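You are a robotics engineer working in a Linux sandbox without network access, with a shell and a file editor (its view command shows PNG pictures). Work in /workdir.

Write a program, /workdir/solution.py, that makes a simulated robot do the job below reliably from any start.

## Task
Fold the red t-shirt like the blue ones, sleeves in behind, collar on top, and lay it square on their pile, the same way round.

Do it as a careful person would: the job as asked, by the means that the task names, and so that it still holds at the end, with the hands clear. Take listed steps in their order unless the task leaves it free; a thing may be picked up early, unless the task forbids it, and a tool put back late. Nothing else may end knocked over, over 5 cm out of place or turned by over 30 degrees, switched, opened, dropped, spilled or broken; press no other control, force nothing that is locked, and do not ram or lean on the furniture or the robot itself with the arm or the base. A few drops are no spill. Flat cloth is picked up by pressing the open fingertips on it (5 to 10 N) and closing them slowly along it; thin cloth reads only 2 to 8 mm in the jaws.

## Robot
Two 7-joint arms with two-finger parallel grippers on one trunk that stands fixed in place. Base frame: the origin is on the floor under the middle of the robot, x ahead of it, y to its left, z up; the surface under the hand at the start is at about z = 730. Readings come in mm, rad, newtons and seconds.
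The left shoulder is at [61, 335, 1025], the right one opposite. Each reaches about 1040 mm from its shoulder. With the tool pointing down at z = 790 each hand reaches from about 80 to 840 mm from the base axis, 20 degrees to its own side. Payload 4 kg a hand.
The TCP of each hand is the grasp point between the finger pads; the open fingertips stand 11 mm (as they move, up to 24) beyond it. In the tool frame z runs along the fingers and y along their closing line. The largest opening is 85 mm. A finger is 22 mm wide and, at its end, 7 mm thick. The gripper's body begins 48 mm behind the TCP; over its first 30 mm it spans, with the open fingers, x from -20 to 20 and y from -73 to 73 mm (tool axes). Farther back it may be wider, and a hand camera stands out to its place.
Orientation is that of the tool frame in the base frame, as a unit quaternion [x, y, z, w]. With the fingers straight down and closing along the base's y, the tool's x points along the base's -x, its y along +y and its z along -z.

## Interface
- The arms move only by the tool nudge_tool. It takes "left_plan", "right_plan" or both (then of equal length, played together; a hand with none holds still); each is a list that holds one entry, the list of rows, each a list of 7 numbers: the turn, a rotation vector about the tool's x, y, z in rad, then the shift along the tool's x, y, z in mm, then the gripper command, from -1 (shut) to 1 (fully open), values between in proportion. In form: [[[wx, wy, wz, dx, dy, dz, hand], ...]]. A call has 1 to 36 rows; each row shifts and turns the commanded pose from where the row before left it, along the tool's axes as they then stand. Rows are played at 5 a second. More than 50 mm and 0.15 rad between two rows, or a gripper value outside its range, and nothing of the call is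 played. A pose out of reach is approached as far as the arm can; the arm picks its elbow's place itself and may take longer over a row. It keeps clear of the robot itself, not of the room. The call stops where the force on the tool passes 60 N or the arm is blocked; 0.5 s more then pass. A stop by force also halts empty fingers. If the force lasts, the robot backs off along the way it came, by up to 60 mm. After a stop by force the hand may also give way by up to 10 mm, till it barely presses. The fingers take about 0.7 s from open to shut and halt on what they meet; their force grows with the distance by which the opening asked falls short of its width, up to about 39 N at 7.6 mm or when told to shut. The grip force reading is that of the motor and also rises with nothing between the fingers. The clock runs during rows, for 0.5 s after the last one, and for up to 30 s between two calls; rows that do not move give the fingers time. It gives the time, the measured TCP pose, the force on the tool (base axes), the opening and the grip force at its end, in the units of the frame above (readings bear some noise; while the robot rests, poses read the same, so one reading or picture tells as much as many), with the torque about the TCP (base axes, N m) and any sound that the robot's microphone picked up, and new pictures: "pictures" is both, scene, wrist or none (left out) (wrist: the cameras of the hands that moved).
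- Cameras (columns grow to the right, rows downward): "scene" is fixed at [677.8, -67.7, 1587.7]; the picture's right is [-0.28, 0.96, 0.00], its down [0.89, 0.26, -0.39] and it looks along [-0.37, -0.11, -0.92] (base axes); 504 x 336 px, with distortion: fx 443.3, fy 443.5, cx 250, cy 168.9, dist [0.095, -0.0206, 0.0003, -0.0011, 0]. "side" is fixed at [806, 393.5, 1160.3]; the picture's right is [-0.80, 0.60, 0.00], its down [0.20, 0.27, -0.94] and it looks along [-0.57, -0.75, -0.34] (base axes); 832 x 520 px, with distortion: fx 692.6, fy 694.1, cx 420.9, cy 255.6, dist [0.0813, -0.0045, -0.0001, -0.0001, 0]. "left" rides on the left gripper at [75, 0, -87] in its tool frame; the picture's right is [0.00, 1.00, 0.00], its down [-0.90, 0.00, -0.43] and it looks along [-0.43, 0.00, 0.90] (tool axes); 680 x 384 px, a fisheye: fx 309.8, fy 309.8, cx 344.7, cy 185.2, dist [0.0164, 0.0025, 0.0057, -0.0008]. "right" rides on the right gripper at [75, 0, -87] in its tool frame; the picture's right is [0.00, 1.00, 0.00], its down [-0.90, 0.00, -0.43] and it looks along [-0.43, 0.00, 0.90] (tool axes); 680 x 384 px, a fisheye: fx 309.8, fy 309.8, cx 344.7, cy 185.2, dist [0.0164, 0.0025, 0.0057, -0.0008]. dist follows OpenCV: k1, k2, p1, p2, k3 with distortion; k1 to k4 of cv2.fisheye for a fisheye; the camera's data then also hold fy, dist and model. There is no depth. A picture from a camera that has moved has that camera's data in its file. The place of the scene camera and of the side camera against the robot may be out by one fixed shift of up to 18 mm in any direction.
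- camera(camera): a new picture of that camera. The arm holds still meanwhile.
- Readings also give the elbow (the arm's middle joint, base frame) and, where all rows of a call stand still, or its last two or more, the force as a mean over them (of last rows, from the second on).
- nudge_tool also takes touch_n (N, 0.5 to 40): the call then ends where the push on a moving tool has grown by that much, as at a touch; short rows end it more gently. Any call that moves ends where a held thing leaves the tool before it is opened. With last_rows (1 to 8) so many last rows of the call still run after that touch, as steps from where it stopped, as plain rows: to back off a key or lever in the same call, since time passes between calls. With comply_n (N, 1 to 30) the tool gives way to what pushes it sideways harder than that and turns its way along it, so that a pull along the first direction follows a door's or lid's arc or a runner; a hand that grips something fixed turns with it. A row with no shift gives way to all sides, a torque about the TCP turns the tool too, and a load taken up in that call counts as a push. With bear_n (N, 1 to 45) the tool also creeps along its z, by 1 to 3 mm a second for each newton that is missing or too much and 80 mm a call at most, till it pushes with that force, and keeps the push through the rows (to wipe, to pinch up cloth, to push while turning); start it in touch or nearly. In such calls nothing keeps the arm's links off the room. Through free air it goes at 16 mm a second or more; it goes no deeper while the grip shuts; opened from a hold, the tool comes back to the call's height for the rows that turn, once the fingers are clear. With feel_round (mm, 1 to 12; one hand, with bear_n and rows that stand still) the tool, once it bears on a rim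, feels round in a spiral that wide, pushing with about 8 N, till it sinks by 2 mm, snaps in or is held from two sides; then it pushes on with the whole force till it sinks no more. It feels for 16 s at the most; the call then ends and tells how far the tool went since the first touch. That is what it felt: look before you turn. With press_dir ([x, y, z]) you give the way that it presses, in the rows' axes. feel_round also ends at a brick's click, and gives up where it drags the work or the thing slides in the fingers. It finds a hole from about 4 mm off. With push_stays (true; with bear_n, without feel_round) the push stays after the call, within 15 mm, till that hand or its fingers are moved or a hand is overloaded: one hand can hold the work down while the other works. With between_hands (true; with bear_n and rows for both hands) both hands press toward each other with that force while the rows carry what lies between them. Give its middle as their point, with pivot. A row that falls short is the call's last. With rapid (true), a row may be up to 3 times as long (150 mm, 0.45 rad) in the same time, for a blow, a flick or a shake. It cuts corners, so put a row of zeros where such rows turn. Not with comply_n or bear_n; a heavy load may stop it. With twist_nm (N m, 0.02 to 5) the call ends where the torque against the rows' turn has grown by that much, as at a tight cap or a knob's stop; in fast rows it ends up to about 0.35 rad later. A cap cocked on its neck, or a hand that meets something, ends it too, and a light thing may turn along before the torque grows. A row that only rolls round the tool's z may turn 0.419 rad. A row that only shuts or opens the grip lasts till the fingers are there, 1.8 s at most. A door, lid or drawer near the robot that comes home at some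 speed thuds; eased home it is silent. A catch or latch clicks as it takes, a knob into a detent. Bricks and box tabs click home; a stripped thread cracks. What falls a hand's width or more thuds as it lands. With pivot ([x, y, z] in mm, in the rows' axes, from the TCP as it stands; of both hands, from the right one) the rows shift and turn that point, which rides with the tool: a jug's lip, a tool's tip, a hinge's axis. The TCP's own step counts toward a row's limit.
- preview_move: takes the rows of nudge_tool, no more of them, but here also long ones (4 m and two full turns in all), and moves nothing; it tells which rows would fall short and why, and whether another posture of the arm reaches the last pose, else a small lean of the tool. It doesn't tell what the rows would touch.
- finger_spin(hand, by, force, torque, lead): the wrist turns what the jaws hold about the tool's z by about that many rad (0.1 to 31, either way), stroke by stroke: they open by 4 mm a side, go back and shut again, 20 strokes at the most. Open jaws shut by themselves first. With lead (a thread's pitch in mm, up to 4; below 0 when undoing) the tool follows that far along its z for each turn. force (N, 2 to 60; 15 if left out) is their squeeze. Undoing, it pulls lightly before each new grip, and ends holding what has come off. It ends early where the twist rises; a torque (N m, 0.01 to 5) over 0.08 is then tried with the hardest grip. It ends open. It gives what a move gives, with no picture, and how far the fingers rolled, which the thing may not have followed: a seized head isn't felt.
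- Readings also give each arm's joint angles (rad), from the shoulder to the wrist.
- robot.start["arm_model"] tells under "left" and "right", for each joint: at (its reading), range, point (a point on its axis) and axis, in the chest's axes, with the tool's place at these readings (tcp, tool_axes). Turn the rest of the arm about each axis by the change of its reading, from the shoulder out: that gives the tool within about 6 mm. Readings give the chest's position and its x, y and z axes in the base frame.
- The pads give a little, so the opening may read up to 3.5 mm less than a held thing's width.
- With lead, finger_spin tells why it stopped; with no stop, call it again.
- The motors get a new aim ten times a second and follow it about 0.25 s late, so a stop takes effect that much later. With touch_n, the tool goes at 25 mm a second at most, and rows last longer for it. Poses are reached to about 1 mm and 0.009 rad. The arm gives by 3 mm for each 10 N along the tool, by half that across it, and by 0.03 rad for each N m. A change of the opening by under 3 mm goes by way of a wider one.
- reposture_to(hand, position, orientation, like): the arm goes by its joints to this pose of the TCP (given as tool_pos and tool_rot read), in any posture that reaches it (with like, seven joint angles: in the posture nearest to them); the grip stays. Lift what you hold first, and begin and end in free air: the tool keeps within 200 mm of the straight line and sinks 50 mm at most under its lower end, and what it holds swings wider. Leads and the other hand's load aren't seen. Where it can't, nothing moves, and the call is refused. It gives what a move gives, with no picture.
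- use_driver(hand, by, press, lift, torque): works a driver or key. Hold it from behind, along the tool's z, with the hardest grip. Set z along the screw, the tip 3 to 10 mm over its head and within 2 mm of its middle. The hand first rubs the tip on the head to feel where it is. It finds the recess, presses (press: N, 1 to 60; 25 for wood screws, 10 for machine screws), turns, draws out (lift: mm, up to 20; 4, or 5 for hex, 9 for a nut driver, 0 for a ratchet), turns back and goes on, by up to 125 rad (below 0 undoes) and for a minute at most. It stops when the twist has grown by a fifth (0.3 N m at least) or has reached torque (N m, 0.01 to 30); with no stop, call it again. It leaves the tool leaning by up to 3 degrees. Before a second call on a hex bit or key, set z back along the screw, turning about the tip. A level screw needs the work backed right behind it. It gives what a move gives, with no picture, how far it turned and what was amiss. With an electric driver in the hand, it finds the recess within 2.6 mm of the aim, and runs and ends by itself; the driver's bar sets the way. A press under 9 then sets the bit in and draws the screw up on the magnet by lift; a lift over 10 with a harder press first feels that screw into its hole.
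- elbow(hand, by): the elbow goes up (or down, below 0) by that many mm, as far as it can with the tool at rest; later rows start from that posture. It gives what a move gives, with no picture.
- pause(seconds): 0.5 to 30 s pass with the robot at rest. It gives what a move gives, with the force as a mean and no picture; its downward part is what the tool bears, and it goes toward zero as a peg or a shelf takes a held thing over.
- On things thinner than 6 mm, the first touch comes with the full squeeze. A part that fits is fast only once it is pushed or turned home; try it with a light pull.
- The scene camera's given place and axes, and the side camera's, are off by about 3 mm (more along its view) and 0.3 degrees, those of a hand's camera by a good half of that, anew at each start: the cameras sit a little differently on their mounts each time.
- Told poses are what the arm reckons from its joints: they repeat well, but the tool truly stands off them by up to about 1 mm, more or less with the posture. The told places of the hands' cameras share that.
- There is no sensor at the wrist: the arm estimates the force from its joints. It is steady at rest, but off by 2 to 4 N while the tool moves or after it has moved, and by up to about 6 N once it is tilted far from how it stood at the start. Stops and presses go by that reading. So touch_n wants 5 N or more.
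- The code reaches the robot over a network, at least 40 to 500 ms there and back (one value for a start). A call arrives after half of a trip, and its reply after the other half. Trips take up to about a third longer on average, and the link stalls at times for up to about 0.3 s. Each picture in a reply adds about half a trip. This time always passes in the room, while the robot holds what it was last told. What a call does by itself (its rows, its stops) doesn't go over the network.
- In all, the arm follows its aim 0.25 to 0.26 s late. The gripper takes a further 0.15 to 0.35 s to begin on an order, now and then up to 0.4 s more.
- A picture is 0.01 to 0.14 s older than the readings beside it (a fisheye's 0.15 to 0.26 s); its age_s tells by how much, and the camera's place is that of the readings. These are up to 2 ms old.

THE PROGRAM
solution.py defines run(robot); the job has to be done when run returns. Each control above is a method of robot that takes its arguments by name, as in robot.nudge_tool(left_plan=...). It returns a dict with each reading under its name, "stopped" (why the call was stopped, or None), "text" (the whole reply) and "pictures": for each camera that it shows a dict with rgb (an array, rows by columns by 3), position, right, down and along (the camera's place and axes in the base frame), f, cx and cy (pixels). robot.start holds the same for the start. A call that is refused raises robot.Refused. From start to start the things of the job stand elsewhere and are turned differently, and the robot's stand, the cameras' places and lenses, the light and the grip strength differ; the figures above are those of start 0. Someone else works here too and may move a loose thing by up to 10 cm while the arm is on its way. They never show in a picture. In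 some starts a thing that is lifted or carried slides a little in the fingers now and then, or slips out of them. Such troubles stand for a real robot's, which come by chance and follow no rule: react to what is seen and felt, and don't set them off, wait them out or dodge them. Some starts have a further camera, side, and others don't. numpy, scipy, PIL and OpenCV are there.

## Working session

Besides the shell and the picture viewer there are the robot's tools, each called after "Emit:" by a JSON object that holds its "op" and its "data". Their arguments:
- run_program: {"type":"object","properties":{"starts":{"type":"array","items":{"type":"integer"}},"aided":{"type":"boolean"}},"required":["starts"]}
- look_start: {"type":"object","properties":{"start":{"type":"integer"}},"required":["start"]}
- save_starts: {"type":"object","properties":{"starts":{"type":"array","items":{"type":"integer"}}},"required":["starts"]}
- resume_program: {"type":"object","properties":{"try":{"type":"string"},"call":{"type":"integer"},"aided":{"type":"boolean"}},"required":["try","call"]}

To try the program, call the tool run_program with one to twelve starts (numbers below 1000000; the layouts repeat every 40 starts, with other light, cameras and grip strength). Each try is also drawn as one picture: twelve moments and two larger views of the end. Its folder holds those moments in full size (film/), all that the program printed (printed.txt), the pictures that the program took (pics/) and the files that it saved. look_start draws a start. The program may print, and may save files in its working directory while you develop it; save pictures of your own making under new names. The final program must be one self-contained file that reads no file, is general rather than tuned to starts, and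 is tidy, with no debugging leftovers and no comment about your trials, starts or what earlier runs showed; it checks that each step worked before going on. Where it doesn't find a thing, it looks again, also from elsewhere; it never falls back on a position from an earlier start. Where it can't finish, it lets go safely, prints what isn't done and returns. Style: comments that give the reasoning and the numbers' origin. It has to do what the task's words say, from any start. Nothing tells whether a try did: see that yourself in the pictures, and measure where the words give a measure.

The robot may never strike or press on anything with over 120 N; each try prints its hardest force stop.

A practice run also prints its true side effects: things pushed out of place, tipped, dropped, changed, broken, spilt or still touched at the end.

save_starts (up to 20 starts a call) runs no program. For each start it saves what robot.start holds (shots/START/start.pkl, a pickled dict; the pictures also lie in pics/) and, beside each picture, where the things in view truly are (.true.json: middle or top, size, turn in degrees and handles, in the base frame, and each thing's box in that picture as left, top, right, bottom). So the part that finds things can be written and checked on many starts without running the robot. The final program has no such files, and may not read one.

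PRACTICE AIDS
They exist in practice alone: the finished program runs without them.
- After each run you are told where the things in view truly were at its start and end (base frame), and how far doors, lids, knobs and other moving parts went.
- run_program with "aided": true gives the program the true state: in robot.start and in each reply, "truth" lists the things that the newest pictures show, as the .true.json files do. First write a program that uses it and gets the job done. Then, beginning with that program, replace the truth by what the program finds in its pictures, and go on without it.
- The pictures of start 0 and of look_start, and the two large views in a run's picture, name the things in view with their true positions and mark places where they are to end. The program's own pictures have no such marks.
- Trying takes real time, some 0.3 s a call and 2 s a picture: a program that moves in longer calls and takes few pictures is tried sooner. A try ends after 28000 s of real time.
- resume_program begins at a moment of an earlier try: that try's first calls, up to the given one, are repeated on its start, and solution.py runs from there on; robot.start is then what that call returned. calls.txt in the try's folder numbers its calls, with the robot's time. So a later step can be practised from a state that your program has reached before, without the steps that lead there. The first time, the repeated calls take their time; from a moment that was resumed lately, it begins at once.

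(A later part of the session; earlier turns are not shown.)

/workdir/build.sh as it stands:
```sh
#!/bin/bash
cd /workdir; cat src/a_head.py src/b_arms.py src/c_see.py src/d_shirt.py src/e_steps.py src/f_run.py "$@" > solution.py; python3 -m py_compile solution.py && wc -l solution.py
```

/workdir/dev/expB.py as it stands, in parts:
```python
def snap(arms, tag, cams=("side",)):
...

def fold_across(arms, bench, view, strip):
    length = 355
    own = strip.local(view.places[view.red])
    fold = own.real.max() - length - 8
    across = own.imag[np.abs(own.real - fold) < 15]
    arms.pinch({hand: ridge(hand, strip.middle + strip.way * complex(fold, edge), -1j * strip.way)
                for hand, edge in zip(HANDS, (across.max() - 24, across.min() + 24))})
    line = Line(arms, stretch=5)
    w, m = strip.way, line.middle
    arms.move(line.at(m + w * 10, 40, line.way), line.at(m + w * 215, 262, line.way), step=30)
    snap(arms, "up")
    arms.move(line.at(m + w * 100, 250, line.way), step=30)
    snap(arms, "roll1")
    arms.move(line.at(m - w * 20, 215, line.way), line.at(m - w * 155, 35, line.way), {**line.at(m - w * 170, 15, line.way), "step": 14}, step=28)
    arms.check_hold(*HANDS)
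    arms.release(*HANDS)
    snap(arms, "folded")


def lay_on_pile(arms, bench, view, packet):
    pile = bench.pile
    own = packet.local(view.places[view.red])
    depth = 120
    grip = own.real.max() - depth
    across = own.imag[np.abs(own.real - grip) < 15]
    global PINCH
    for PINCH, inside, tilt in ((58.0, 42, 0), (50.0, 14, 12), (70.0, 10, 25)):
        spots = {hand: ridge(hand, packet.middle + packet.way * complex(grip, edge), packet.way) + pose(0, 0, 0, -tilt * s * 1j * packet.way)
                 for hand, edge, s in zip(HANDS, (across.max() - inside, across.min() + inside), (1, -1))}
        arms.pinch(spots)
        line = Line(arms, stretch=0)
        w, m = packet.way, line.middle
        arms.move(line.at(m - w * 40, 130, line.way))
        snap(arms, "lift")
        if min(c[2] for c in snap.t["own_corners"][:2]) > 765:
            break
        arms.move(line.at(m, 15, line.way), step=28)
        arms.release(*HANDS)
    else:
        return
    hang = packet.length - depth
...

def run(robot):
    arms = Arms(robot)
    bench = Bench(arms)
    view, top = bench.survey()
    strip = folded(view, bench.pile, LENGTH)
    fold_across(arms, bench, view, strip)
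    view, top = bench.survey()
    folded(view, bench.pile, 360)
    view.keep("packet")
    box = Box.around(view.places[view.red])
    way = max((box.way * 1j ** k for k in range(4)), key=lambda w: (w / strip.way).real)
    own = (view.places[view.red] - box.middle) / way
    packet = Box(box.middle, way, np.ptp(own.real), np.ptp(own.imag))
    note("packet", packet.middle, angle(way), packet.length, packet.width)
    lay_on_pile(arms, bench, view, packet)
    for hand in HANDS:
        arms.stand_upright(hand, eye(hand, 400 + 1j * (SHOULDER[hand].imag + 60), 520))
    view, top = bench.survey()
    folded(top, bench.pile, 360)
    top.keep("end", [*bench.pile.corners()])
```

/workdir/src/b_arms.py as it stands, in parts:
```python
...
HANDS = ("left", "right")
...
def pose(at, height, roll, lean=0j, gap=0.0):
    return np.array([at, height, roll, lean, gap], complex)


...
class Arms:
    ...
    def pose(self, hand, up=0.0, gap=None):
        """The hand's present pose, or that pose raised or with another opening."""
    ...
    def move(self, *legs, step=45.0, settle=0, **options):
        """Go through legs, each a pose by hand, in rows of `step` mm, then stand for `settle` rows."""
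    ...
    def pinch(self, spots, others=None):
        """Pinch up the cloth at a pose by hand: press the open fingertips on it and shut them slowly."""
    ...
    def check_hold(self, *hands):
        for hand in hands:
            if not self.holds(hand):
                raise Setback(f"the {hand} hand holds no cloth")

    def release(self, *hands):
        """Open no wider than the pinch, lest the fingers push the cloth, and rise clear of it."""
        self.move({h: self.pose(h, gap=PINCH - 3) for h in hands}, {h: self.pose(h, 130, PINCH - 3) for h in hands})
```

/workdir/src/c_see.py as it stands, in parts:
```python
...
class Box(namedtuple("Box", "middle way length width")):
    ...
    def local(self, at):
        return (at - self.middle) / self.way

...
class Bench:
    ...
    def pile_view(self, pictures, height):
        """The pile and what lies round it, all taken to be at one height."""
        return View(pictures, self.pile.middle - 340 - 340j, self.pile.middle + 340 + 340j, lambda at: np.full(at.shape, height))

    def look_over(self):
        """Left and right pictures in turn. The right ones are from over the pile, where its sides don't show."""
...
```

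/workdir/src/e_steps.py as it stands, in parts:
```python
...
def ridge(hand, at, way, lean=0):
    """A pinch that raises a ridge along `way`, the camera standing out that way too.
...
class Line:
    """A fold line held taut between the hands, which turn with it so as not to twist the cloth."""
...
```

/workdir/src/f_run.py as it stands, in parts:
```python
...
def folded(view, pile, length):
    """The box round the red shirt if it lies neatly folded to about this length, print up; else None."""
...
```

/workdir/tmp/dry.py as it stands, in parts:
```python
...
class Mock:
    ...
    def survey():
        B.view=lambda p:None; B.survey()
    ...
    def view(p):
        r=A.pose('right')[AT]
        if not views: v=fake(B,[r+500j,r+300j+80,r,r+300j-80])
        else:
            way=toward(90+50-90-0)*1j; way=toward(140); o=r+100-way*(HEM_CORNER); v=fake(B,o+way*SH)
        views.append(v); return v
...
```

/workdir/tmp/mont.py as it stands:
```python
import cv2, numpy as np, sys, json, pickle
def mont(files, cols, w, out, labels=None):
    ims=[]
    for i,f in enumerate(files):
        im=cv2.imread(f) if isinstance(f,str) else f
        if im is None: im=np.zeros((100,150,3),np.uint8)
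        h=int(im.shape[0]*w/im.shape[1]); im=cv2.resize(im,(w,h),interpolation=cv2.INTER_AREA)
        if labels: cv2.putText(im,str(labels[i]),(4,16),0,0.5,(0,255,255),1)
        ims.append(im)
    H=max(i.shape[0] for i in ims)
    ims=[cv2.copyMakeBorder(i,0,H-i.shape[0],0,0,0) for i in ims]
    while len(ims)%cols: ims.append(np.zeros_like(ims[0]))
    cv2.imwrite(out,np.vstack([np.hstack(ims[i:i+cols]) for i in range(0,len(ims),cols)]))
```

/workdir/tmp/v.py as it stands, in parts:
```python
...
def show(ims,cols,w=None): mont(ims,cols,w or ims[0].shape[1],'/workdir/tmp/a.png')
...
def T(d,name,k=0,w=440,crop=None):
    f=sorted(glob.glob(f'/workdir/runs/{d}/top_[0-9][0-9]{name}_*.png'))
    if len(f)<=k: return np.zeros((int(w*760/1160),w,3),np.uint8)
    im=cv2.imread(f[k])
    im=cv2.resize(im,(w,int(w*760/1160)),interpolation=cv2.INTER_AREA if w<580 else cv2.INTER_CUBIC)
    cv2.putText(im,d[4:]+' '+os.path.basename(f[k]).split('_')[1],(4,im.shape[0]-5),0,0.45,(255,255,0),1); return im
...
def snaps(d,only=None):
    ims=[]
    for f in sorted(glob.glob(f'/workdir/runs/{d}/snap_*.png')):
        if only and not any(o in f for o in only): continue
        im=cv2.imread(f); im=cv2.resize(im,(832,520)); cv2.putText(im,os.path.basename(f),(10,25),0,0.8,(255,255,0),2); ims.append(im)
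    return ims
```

Emit:
{"op": "resume_program", "data": {"try": "015_start91", "call": 55, "aided": true}}

```text
start 91: the program ran to its end; ended at 244 s after 38 calls; force stops 0; side effects: none; picture: runs/017_start91/film.png
truly, at the start (base frame, mm): red t-shirt middle [536.0, 109.0, 769.0], its own corners (two of the hem, then the upper outer ends) [[460.0, 1.0, 732.0], [505.0, 70.0, 732.0], [598.0, 78.0, 731.0], [398.0, 66.0, 731.0]], the middle of its top edge [579.0, 223.0, 732.0], 14% lying open; folded blue t-shirt middle [491.0, -278.0, 759.0], turned -84.0 degrees; folded blue t-shirt middle [506.0, -267.0, 739.0], turned -87.0 degrees; winding key middle [381.0, 520.0, 774.0], turned -90.0 degrees; blue cell middle [381.0, 580.0, 755.0], turned -90.0 degrees; eye loupe middle [316.0, 570.0, 748.0], turned -90.0 degrees
truly, at the end (base frame, mm): red t-shirt middle [461.0, -283.0, 787.0], its own corners (two of the hem, then the upper outer ends) [[539.0, -174.0, 770.0], [507.0, -356.0, 771.0], [503.0, -264.0, 784.0], [497.0, -254.0, 778.0]], the middle of its top edge [575.0, -272.0, 771.0], 26% lying open; folded blue t-shirt middle [491.0, -278.0, 759.0], turned -84.0 degrees; folded blue t-shirt middle [506.0, -267.0, 739.0], turned -87.0 degrees
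```

```bash
cd /workdir; cut -c1-200 runs/017_start91/log.txt | grep -v truth | tail -n +12; python3 -c "
exec(open('tmp/v.py').read())
show(snaps('017_start91')+[cv2.resize(T('017_start91',n,0,760),(832,520)) for n in ('packet','end')],3,560)
"
```

```text
SEE box (557.6+172j) 45.9 687.6 296.9 fills 93.0 print (105.2-10.5j) 100.0
  #9 nudge t=188.1 real=44 L(454,244,14) r-44 l0 o35.7 F3 sw38 R(630,75,15) r-45 l0 o34.9 F1 sw4
  #10 nudge t=191.8 real=83 L(455,243,6) r-44 l0 o7.1 F8 sw37 R(632,77,6) r-45 l0 o5.7 F9 sw3
  #11 nudge t=195.1 real=117 L(604,399,257) r-44 l1 o3.1 F2 sw35 R(783,231,254) r-45 l45 o2.1 F4 sw5
   snap up [[533, 275, 732], [641, 206, 733], [671, 337, 743], [646, 312, 731], [780, 394, 732]] 998.0
  #12 nudge t=196.7 real=131 L(523,316,250) r-44 l0 o3.1 F3 sw35 R(703,147,250) r-44 l28 o2.1 F3 sw5
   snap roll1 [[531, 274, 732], [640, 206, 732], [647, 295, 743], [627, 288, 739], [736, 350, 732]] 991.0
  #13 nudge t=200.7 real=170 L(336,123,15) r-44 l0 o3.1 F3 sw36 R(515,-47,16) r-45 l0 o2.1 F3 sw9
  #14 nudge t=202.7 real=189 L(336,123,145) r-44 l0 o32.3 F2 sw37 R(514,-47,146) r-45 l0 o31.9 F1 sw5
   snap folded [[500, 245, 731], [601, 165, 732], [575, 230, 749], [567, 227, 753], [650, 273, 732]] 773.0
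  #15 nudge t=205.7 real=197 L(378,238,393) r-17 l19 o84.8 F3 sw16 R(320,-280,393) r12 l19 o85.3 F2 sw30
  #16 nudge t=208.4 real=201 L(707,232,393) r-9 l19 o84.8 F3 sw8 R(630,-277,393) r6 l19 o85.3 F2 sw30
pile (483.1-272.8j) 5.3
SEE box (542.9+149.4j) 49.5 355.5 336.7 fills 83.9 print (-52.7-6.4j) 98.7
packet (542.9+149.4j) 49.5 355.5 336.7
  #17 nudge t=213.0 real=221 L(488,270,15) r50 l0 o58.0 F2 sw16 R(662,126,16) r49 l9 o58.4 F2 sw4
  #18 nudge t=217.3 real=307 L(494,266,16) r49 l1 o9.2 F11 sw15 R(660,134,15) r49 l10 o10.5 F10 sw3
  #19 nudge t=218.5 real=327 L(468,235,124) r49 l1 o8.4 F7 sw20 R(631,103,120) r50 l5 o9.7 F5 sw5
   snap lift [[506, 275, 796], [618, 129, 780], [566, 191, 788], [538, 203, 780], [601, 230, 785]] 878.0
  #20 nudge t=220.3 real=348 L(399,153,306) r50 l0 o8.4 F6 sw7 R(561,20,304) r49 l0 o9.7 F4 sw5
   snap hang [[440, 191, 979], [546, 43, 966], [497, 103, 966], [468, 116, 960], [529, 143, 964]] 1064.0
   snap hang [[439, 191, 979], [546, 45, 966], [497, 104, 967], [468, 117, 960], [530, 143, 965]] 1064.0
  #21 nudge t=223.9 real=389 L(304,-184,303) r4 l0 o8.4 F8 sw21 R(328,-395,306) r3 l1 o9.2 F7 sw16
   snap over [[361, -187, 976], [339, -363, 968], [341, -290, 963], [330, -258, 958], [390, -285, 963]] 1063.0
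  #22 nudge t=227.1 real=430 L(519,-164,75) r3 l0 o8.4 F9 sw18 R(540,-375,73) r3 l0 o9.2 F7 sw56
   snap down [[539, -171, 770], [506, -356, 770], [500, -265, 786], [494, -251, 780], [568, -269, 771]] 835.0
  #23 nudge t=228.5 real=452 L(530,-163,54) r3 l0 o8.0 F12 sw17 R(551,-374,53) r3 l0 o9.2 F10 sw55
  #24 nudge t=231.9 real=489 L(533,-157,178) r3 l2 o54.8 F2 sw13 R(551,-375,179) r3 l0 o55.6 F0 sw49
   snap laid [[539, -174, 770], [507, -356, 771], [503, -264, 784], [497, -254, 778], [575, -272, 771]] 821.0
   snap laid [[539, -174, 770], [507, -356, 771], [503, -264, 784], [497, -254, 778], [575, -272, 771]] 821.0
  #25 repos t=236.2 real=494 L(365,389,392) r10 l19 o54.8 F2 sw10 R(551,-374,178) r3 l0 o55.6 F1 sw50
  #26 repos t=239.1 real=496 L(365,389,392) r10 l19 o54.8 F1 sw11 R(365,-281,393) r10 l19 o55.6 F3 sw11
  #27 nudge t=240.9 real=499 L(378,238,393) r-17 l19 o85.3 F1 sw35 R(318,-281,393) r12 l19 o84.8 F1 sw18
  #28 nudge t=243.7 real=503 L(707,231,393) r-9 l19 o85.3 F1 sw23 R(628,-277,392) r6 l19 o84.8 F2 sw3
pile (483.1-272.8j) 5.3
SEE box (456.5-283.9j) 3.8 316.9 314.2 fills 89.3 print (-12.9-13.1j) 99.0
```

View /workdir/tmp/a.png

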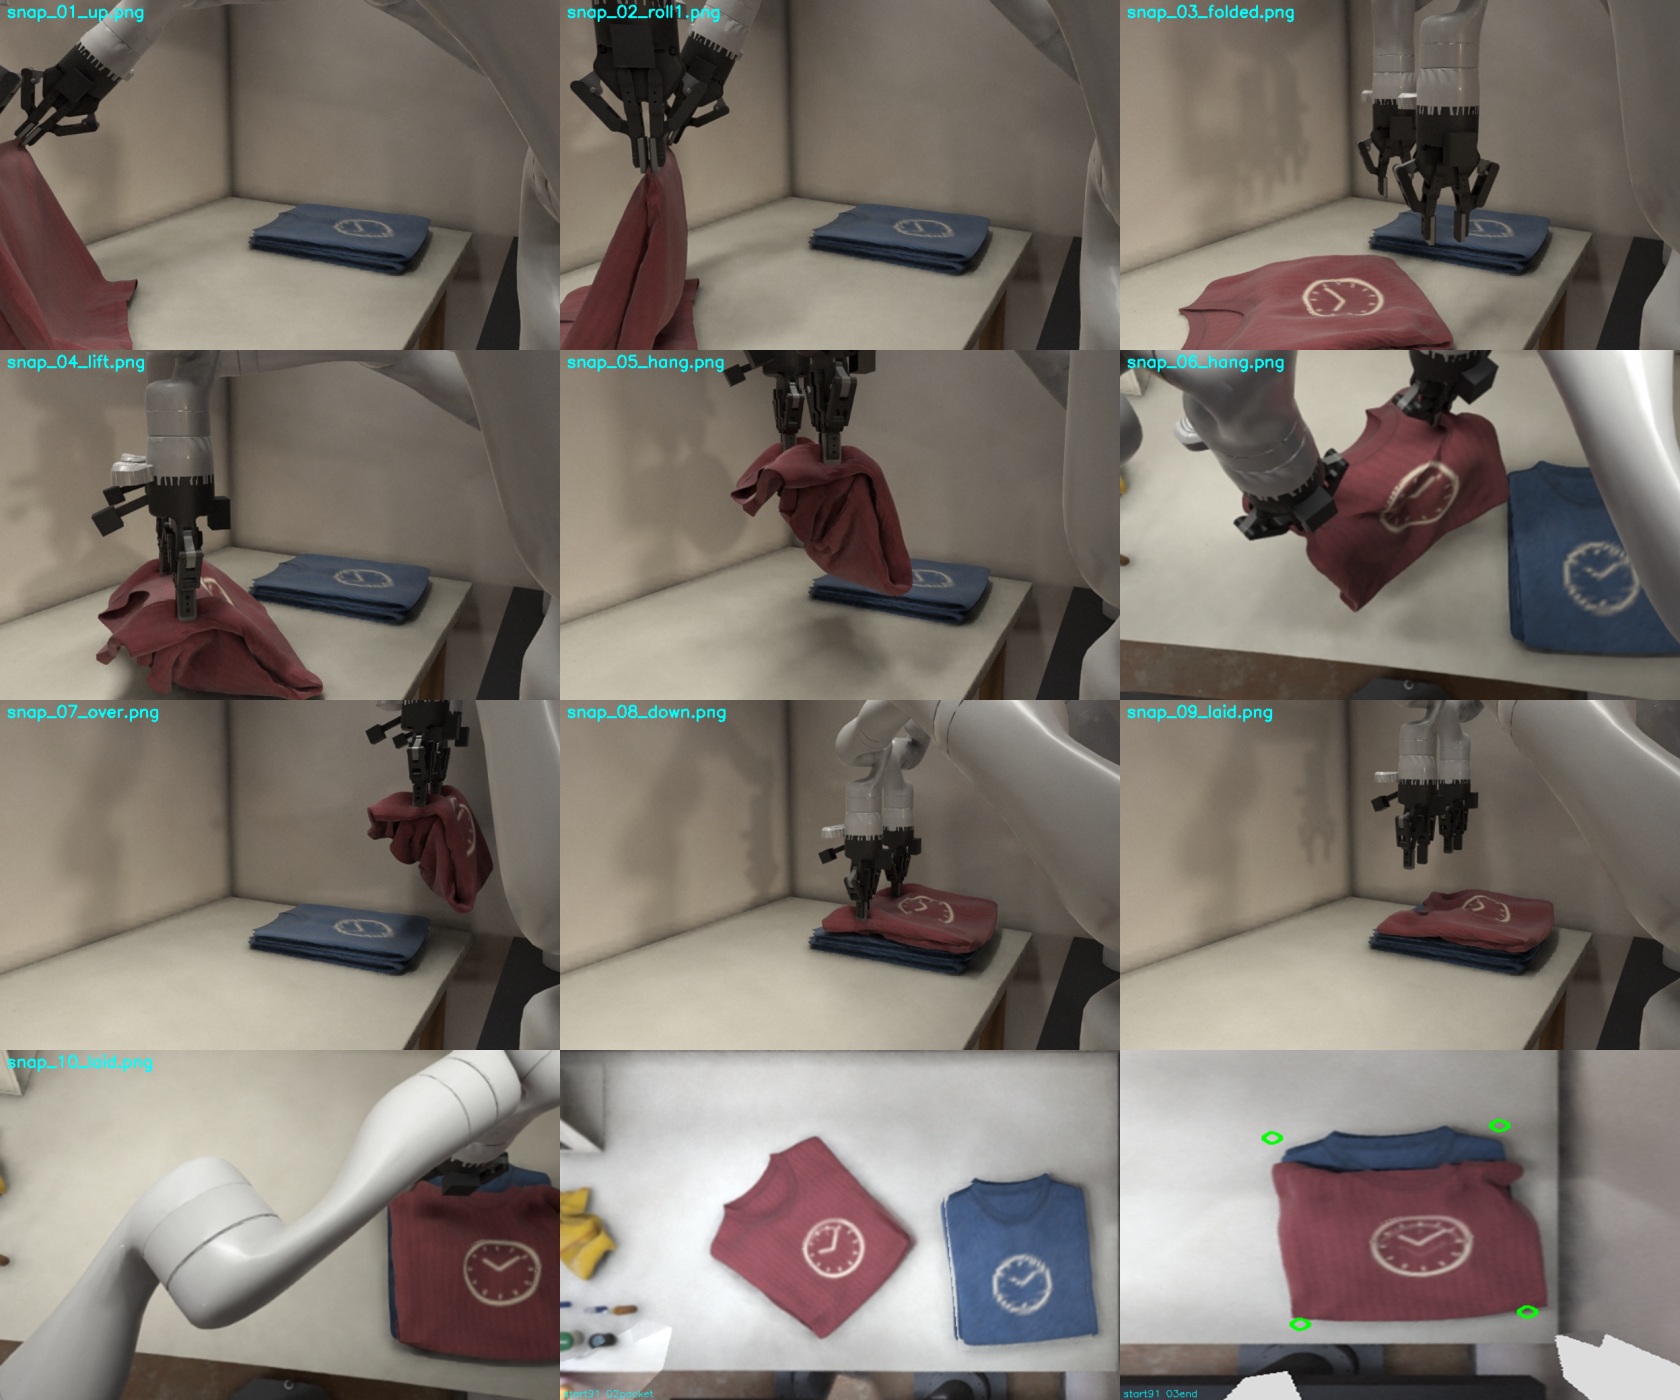

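```bash
cd /workdir && python3 - <<'EOF'
s=open('dev/expB.py').read()
a=s.index("def fold_across"); b=s.index("def run(robot)")
s=s[:a]+'''def fold_across(arms, bench, view, strip):
    global PINCH
    PINCH = 50.0
    length = 365
    own = strip.local(view.places[view.red])
    fold = own.real.max() - length - 8
    across = own.imag[np.abs(own.real - fold) < 15]
    arms.pinch({hand: ridge(hand, strip.middle + strip.way * complex(fold, edge), -1j * strip.way)
                for hand, edge in zip(HANDS, (across.max() - 28, across.min() + 28))})
    line = Line(arms, stretch=0)
    w, m = strip.way, line.middle
    arms.move(line.at(m + w * 5, 40, line.way), line.at(m + w * 120, 295, line.way), step=35)
    snap(arms, "up", ("side", "scene"))
    arms.move(line.at(m + w * 60, 265, line.way), line.at(m - w * 190, 35, line.way), {**line.at(m - w * 205, 15, line.way), "step": 14}, step=28)
    arms.check_hold(*HANDS)
    arms.release(*HANDS)
    snap(arms, "folded")


def lay_on_pile(arms, bench, view, packet):
    global PINCH
    PINCH = 56.0
    pile = bench.pile
    own = packet.local(view.places[view.red])
    depth = 130
    grip = own.real.max() - depth
    across = own.imag[np.abs(own.real - grip) < 15]
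    arms.pinch({hand: ridge(hand, packet.middle + packet.way * complex(grip, edge), packet.way)
                for hand, edge in zip(HANDS, (across.max() - 42, across.min() + 42))})
    line = Line(arms, stretch=0)
    w, m = packet.way, line.middle
    hang = packet.length - depth
    def at(middle, height, way, lean):
        return {h: p + pose(0, 0, 0, lean * way / 1j) for h, p in line.at(middle, height, way).items()}
    way = 1j * pile.way
    arms.move(at(m, 60, line.way, 10), at(m - w * 100, hang + 70, line.way, 42))
    snap(arms, "hang")
    near = pile.middle - pile.way * packet.length / 2
    arms.move(at(near + pile.way * 30, hang + 70, way, 42), settle=2)
    arms.move(at(near + pile.way * 35, hang + 25, way, 42), at(near + pile.way * (hang - 5), bench.pile_top + 45, way, 42), step=28)
    snap(arms, "down")
    arms.move({**at(near + pile.way * hang, bench.pile_top + 30, way, 12), "step": 14})
    snap(arms, "upright")
    arms.check_hold(*HANDS)
    arms.release(*HANDS)
    snap(arms, "laid", ("side",))


'''+s[b:]
s=s.replace('''    view, top = bench.survey()
    folded(top, bench.pile, 360)''','''    top = bench.pile_view(bench.look_over()[1::2], bench.pile_top + 18)
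    folded(top, bench.pile, 360)''')
open('dev/expC.py','w').write(s)
EOF
cat >> tmp/v.py <<'EOF'
def pad(im,w=832,h=520):
    k=min(w/im.shape[1],h/im.shape[0]); im=cv2.resize(im,None,fx=k,fy=k,interpolation=cv2.INTER_CUBIC); o=np.zeros((h,w,3),np.uint8); o[:im.shape[0],:im.shape[1]]=im[:h,:w]; return o
def TT(d,name,k=0):
    f=sorted(glob.glob(f'/workdir/runs/{d}/top_[0-9][0-9]{name}_*.png'))
    if len(f)<=k: return np.zeros((520,832,3),np.uint8)
    im=pad(cv2.imread(f[k])); cv2.putText(im,d[4:]+' '+os.path.basename(f[k]).split('_')[1],(4,im.shape[0]-8),0,0.8,(255,255,0),2); return im
EOF
./build.sh dev/expC.py
```

```text
1170 solution.py
```

Emit:
{"op": "resume_program", "data": {"try": "015_start91", "call": 55, "aided": true}}

```text
start 91: the program crashed; ended at 227 s after 24 calls; force stops 0; side effects: work shirt is still touched; picture: runs/018_start91/film.png
truly, at the start (base frame, mm): red t-shirt middle [536.0, 109.0, 769.0], its own corners (two of the hem, then the upper outer ends) [[460.0, 1.0, 732.0], [505.0, 70.0, 732.0], [598.0, 78.0, 731.0], [398.0, 66.0, 731.0]], the middle of its top edge [579.0, 223.0, 732.0], 14% lying open; folded blue t-shirt middle [491.0, -278.0, 759.0], turned -84.0 degrees; folded blue t-shirt middle [506.0, -267.0, 739.0], turned -87.0 degrees; winding key middle [381.0, 520.0, 774.0], turned -90.0 degrees; blue cell middle [381.0, 580.0, 755.0], turned -90.0 degrees; eye loupe middle [316.0, 570.0, 748.0], turned -90.0 degrees
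truly, at the end (base frame, mm): red t-shirt middle [353.0, -301.0, 892.0], its own corners (two of the hem, then the upper outer ends) [[417.0, -132.0, 928.0], [423.0, -414.0, 958.0], [438.0, -363.0, 942.0], [421.0, -167.0, 954.0]], the middle of its top edge [452.0, -308.0, 940.0], 17% lying open; folded blue t-shirt middle [491.0, -278.0, 759.0], turned -84.0 degrees; folded blue t-shirt middle [506.0, -267.0, 739.0], turned -87.0 degrees
Traceback (most recent call last):
  File "solution.py", line 1165, in run
    lay_on_pile(arms, bench, view, packet)
    ~~~~~~~~~~~^^^^^^^^^^^^^^^^^^^^^^^^^^^
  File "solution.py", line 1142, in lay_on_pile
    arms.move(at(near + pile.way * 35, hang + 25, way, 42), at(near + pile.way * (hang - 5), bench.pile_top + 45, way, 42), step=28)
    ~~~~~~~~~^^^^^^^^^^^^^^^^^^^^^^^^^^^^^^^^^^^^^^^^^^^^^^^^^^^^^^^^^^^^^^^^^^^^^^^^^^^^^^^^^^^^^^^^^^^^^^^^^^^^^^^^^^^^^^^^^^^^^^^
  File "solution.py", line 195, in move
    self.play(hands, fine + fine[-1:] * settle, **options)
    ~~~~~~~~~^^^^^^^^^^^^^^^^^^^^^^^^^^^^^^^^^^^^^^^^^^^^^
  File "solution.py", line 231, in play
    raise Setback(f"the {hand} hand did not get to its place")
<run_path>.Setback: the left hand did not get to its place
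```

```bash
cd /workdir; cut -c1-200 runs/018_start91/log.txt | grep -v truth | tail -n +12; python3 -c "
exec(open('tmp/v.py').read())
d='018_start91'
show(snaps(d)+[TT(d,n) for n in ('packet','end')],3,520)
"
```

```text
SEE box (556.3+171.6j) 46.0 687.2 296.4 fills 92.9 print (106.1-10.7j) 100.0
  #9 nudge t=188.0 real=36 L(448,233,15) r-44 l0 o49.6 F2 sw37 R(620,71,16) r-44 l0 o50.4 F1 sw4
  #10 nudge t=192.1 real=71 L(450,232,6) r-44 l0 o3.6 F8 sw37 R(621,72,7) r-44 l0 o8.0 F10 sw4
  #11 nudge t=194.5 real=91 L(533,318,291) r-44 l0 o3.1 F3 sw31 R(704,159,288) r-44 l29 o6.7 F2 sw4
   snap up [[501, 270, 732], [675, 161, 732], [691, 232, 739], [570, 314, 749], [715, 314, 732]] 1037.0
   snap up [[501, 270, 732], [675, 162, 732], [672, 223, 740], [561, 282, 749], [715, 314, 732]] 1037.0
  #12 nudge t=199.2 real=132 L(310,85,15) r-44 l0 o3.1 F2 sw36 R(481,-73,16) r-44 l1 o6.7 F6 sw4
  #13 nudge t=202.3 real=156 L(310,85,144) r-44 l1 o47.7 F2 sw36 R(480,-74,143) r-44 l0 o46.8 F1 sw7
   snap folded [[469, 234, 731], [631, 114, 732], [618, 167, 731], [506, 252, 745], [639, 239, 732]] 775.0
  #14 nudge t=205.3 real=162 L(379,235,392) r-17 l19 o84.8 F1 sw8 R(320,-282,393) r12 l19 o85.3 F2 sw38
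  #15 nudge t=208.0 real=167 L(707,229,392) r-9 l19 o84.8 F3 sw1 R(628,-278,392) r5 l19 o85.3 F2 sw28
pile (481.9-275.1j) 4.3
SEE box (505.8+125.7j) 136.7 387.5 368.5 fills 80.7 print (-21.6+48.5j) 99.9
packet (505.8+125.7j) 46.7 368.5 387.5
  #16 nudge t=212.4 real=181 L(436,267,16) r46 l0 o56.5 F2 sw19 R(645,68,15) r47 l0 o54.8 F2 sw7
  #17 nudge t=217.4 real=251 L(441,265,12) r46 l1 o10.1 F10 sw18 R(643,72,12) r47 l0 o17.2 F11 sw7
  #18 nudge t=219.7 real=280 L(373,192,304) r46 l42 o9.2 F5 sw53 R(573,1,300) r47 l41 o16.0 F2 sw28
   snap hang [[403, 231, 1001], [602, 39, 1020], [578, 91, 1012], [430, 214, 1030], [551, 139, 1012]] 1075.0
  #19 nudge t=223.1 real=316 L(315,-149,307) r4 l42 o8.8 F6 sw65 R(338,-425,309) r5 l42 o15.1 F3 sw190
  #20 nudge t=226.7 real=347 L(363,-145,228) r4 l42 o8.8 F5 sw78 R(374,-424,236) r5 l42 o15.1 F3 sw97
     > right hand out of reach, approached as far as the arm can: row 4 (row 4: joint 4 at its end (1 is at the shoulder); short by 13.0 mm and 0.0 rad)
```

View /workdir/tmp/a.png

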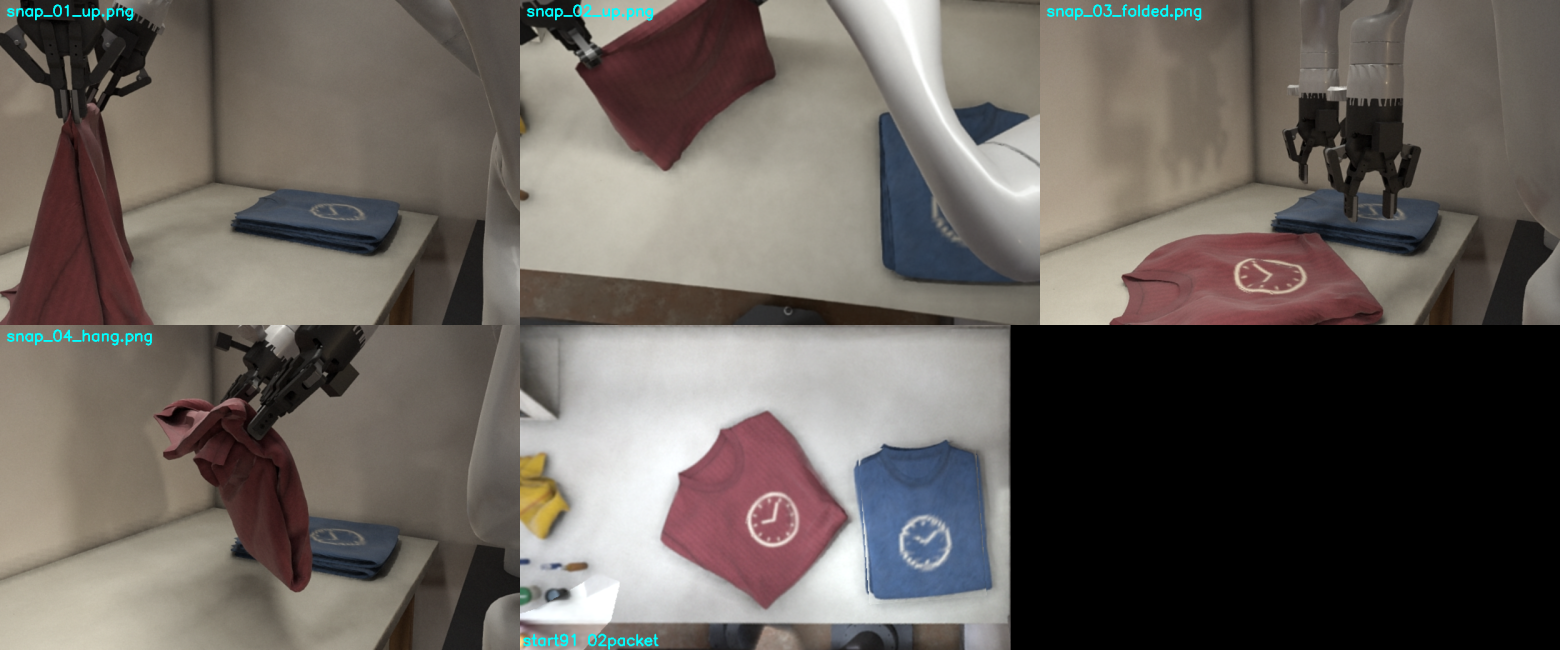

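```bash
cd /workdir && python3 - <<'EOF'
s=open('dev/expC.py').read()
a=s.index("    arms.move(line.at(m + w * 5, 40"); b=s.index("    arms.check_hold(*HANDS)\n    arms.release(*HANDS)\n    snap(arms, \"folded\")")
s=s[:a]+'''    arms.move(line.at(m + w * 10, 40, line.way), line.at(m + w * 140, 165, line.way), line.at(m + w * 200, 165, line.way), step=35)
    snap(arms, "up")
    arms.move(line.at(m - w * 110, 165, line.way), step=35)
    snap(arms, "rolled")
    arms.move(line.at(m - w * 235, 35, line.way), {**line.at(m - w * 250, 15, line.way), "step": 14}, step=28)
'''+s[b:]
s=s.replace("PINCH = 50.0","PINCH = 45.0").replace("depth = 130","depth = 148")
a=s.index("    arms.move(at(m, 60, line.way, 10)"); b=s.index("    snap(arms, \"upright\")")
s=s[:a]+'''    arms.move(at(m, 60, line.way, 0), at(m - w * 60, hang + 70, line.way, 15))
    snap(arms, "hang")
    end = pile.middle + pile.way * (packet.length / 2 - depth)
    t = bench.pile_top
    arms.move(at(end - pile.way * 110, hang + 70, way, 10), settle=1)
    arms.move(at(end - pile.way * 90, t + 200, way, 12), at(end + pile.way * 10, t + 105, way, 20), at(end + pile.way * 45, t + 95, way, 20), step=28)
    snap(arms, "down")
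    arms.move(at(end + pile.way * 25, t + 55, way, 15), at(end, t + 25, way, 5), step=14)
'''+s[b:]
open('dev/expD.py','w').write(s)
EOF
./build.sh dev/expD.py
```

```text
1173 solution.py
```

Emit:
{"op": "resume_program", "data": {"try": "015_start91", "call": 55, "aided": true}}

```text
start 91: the program ran to its end; ended at 240 s after 34 calls; force stops 0; side effects: none; picture: runs/019_start91/film.png
truly, at the start (base frame, mm): red t-shirt middle [536.0, 109.0, 769.0], its own corners (two of the hem, then the upper outer ends) [[460.0, 1.0, 732.0], [505.0, 70.0, 732.0], [598.0, 78.0, 731.0], [398.0, 66.0, 731.0]], the middle of its top edge [579.0, 223.0, 732.0], 14% lying open; folded blue t-shirt middle [491.0, -278.0, 759.0], turned -84.0 degrees; folded blue t-shirt middle [506.0, -267.0, 739.0], turned -87.0 degrees; winding key middle [381.0, 520.0, 774.0], turned -90.0 degrees; blue cell middle [381.0, 580.0, 755.0], turned -90.0 degrees; eye loupe middle [316.0, 570.0, 748.0], turned -90.0 degrees
truly, at the end (base frame, mm): red t-shirt middle [467.0, -234.0, 779.0], its own corners (two of the hem, then the upper outer ends) [[385.0, -109.0, 732.0], [502.0, -70.0, 732.0], [511.0, -374.0, 770.0], [485.0, -180.0, 777.0]], the middle of its top edge [639.0, -262.0, 771.0], 30% lying open; folded blue t-shirt middle [491.0, -278.0, 759.0], turned -84.0 degrees; folded blue t-shirt middle [506.0, -267.0, 739.0], turned -87.0 degrees
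```

```bash
cd /workdir; d=019_start91; cut -c1-200 runs/$d/log.txt | grep -v truth | tail -n +12; python3 -c "
exec(open('tmp/v.py').read())
d='$d'
show(snaps(d)+[TT(d,n) for n in ('packet','end')],3,520)
"
```

```text
SEE box (556.7+172j) 46.0 685.8 296.6 fills 93.1 print (105.7-10.9j) 100.0
  #9 nudge t=187.5 real=37 L(448,235,16) r-44 l0 o44.7 F2 sw36 R(618,69,14) r-44 l0 o45.1 F2 sw5
  #10 nudge t=191.1 real=70 L(449,234,6) r-44 l0 o3.6 F9 sw35 R(621,71,7) r-44 l0 o7.6 F9 sw4
  #11 nudge t=193.8 real=96 L(588,379,160) r-44 l0 o3.6 F2 sw40 R(759,213,156) r-44 l36 o6.3 F2 sw4
   snap up [[482, 202, 732], [584, 126, 737], [662, 351, 736], [701, 250, 731], [776, 392, 732]] 904.0
  #12 nudge t=196.6 real=123 L(373,155,167) r-44 l0 o3.6 F1 sw37 R(544,-9,165) r-44 l0 o4.8 F1 sw7
   snap rolled [[445, 131, 732], [550, 90, 732], [527, 214, 736], [567, 122, 737], [645, 260, 732]] 911.0
  #13 nudge t=199.2 real=150 L(276,54,15) r-44 l0 o3.6 F2 sw39 R(448,-108,48) r-44 l0 o4.8 F1 sw6
  #14 nudge t=201.4 real=169 L(275,54,145) r-44 l0 o42.4 F1 sw39 R(448,-108,178) r-44 l0 o42.0 F1 sw3
   snap folded [[412, 92, 732], [512, 48, 732], [487, 167, 735], [529, 78, 738], [600, 211, 732]] 776.0
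  #15 nudge t=204.2 real=175 L(378,234,393) r-18 l19 o85.3 F2 sw4 R(319,-283,393) r12 l19 o85.3 F1 sw38
  #16 nudge t=206.9 real=179 L(708,231,392) r-9 l19 o85.3 F2 sw4 R(627,-280,391) r6 l19 o85.3 F2 sw32
pile (482.6-276.2j) 4.5
SEE box (483+89.5j) 45.0 380.4 295.6 fills 90.9 print (-47.3-13.3j) 100.0
packet (483+89.5j) 45.0 380.4 295.6
  #17 nudge t=210.8 real=187 L(437,193,16) r45 l0 o56.1 F3 sw22 R(587,48,17) r45 l0 o56.5 F1 sw16
  #18 nudge t=214.7 real=230 L(442,189,7) r45 l1 o7.1 F11 sw18 R(583,56,8) r45 l1 o8.4 F11 sw15
  #19 nudge t=216.9 real=263 L(400,146,296) r45 l15 o6.3 F6 sw17 R(538,13,295) r45 l14 o7.1 F4 sw9
   snap hang [[412, 91, 732], [511, 46, 732], [550, 36, 879], [404, 165, 883], [524, 137, 956]] 1050.0
  #20 nudge t=219.8 real=300 L(405,-187,300) r3 l10 o6.3 F6 sw4 R(422,-379,304) r2 l10 o7.1 F6 sw1
  #21 nudge t=222.5 real=348 L(561,-174,127) r2 l20 o6.3 F10 sw13 R(577,-367,127) r3 l20 o7.6 F6 sw39
   snap down [[385, -109, 732], [502, -70, 732], [512, -374, 770], [485, -180, 780], [643, -265, 788]] 883.0
  #22 nudge t=224.7 real=402 L(519,-176,60) r3 l5 o6.3 F8 sw4 R(535,-370,59) r2 l6 o7.6 F7 sw58
   snap upright [[385, -109, 732], [502, -70, 732], [511, -374, 770], [485, -180, 775], [638, -262, 771]] 825.0
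  #23 nudge t=228.0 real=442 L(520,-173,187) r3 l5 o52.7 F2 sw5 R(535,-371,188) r2 l6 o53.1 F1 sw55
   snap laid [[385, -109, 732], [502, -70, 732], [511, -374, 770], [485, -180, 777], [639, -262, 771]] 831.0
  #24 repos t=232.2 real=447 L(365,389,393) r10 l19 o52.7 F2 sw9 R(535,-371,187) r2 l6 o53.1 F1 sw55
  #25 repos t=234.8 real=448 L(365,389,393) r10 l19 o52.7 F2 sw9 R(365,-281,393) r10 l19 o53.1 F2 sw13
  #26 nudge t=236.8 real=452 L(378,234,392) r-18 l19 o85.3 F1 sw35 R(318,-283,393) r12 l19 o85.3 F2 sw20
  #27 nudge t=239.5 real=456 L(707,231,391) r-9 l19 o85.3 F1 sw22 R(627,-281,392) r5 l19 o85.3 F2 sw4
SEE box (469.1-250j) 164.8 430.0 322.6 fills 68.7 print (-15.2+35.1j) 37.8
```

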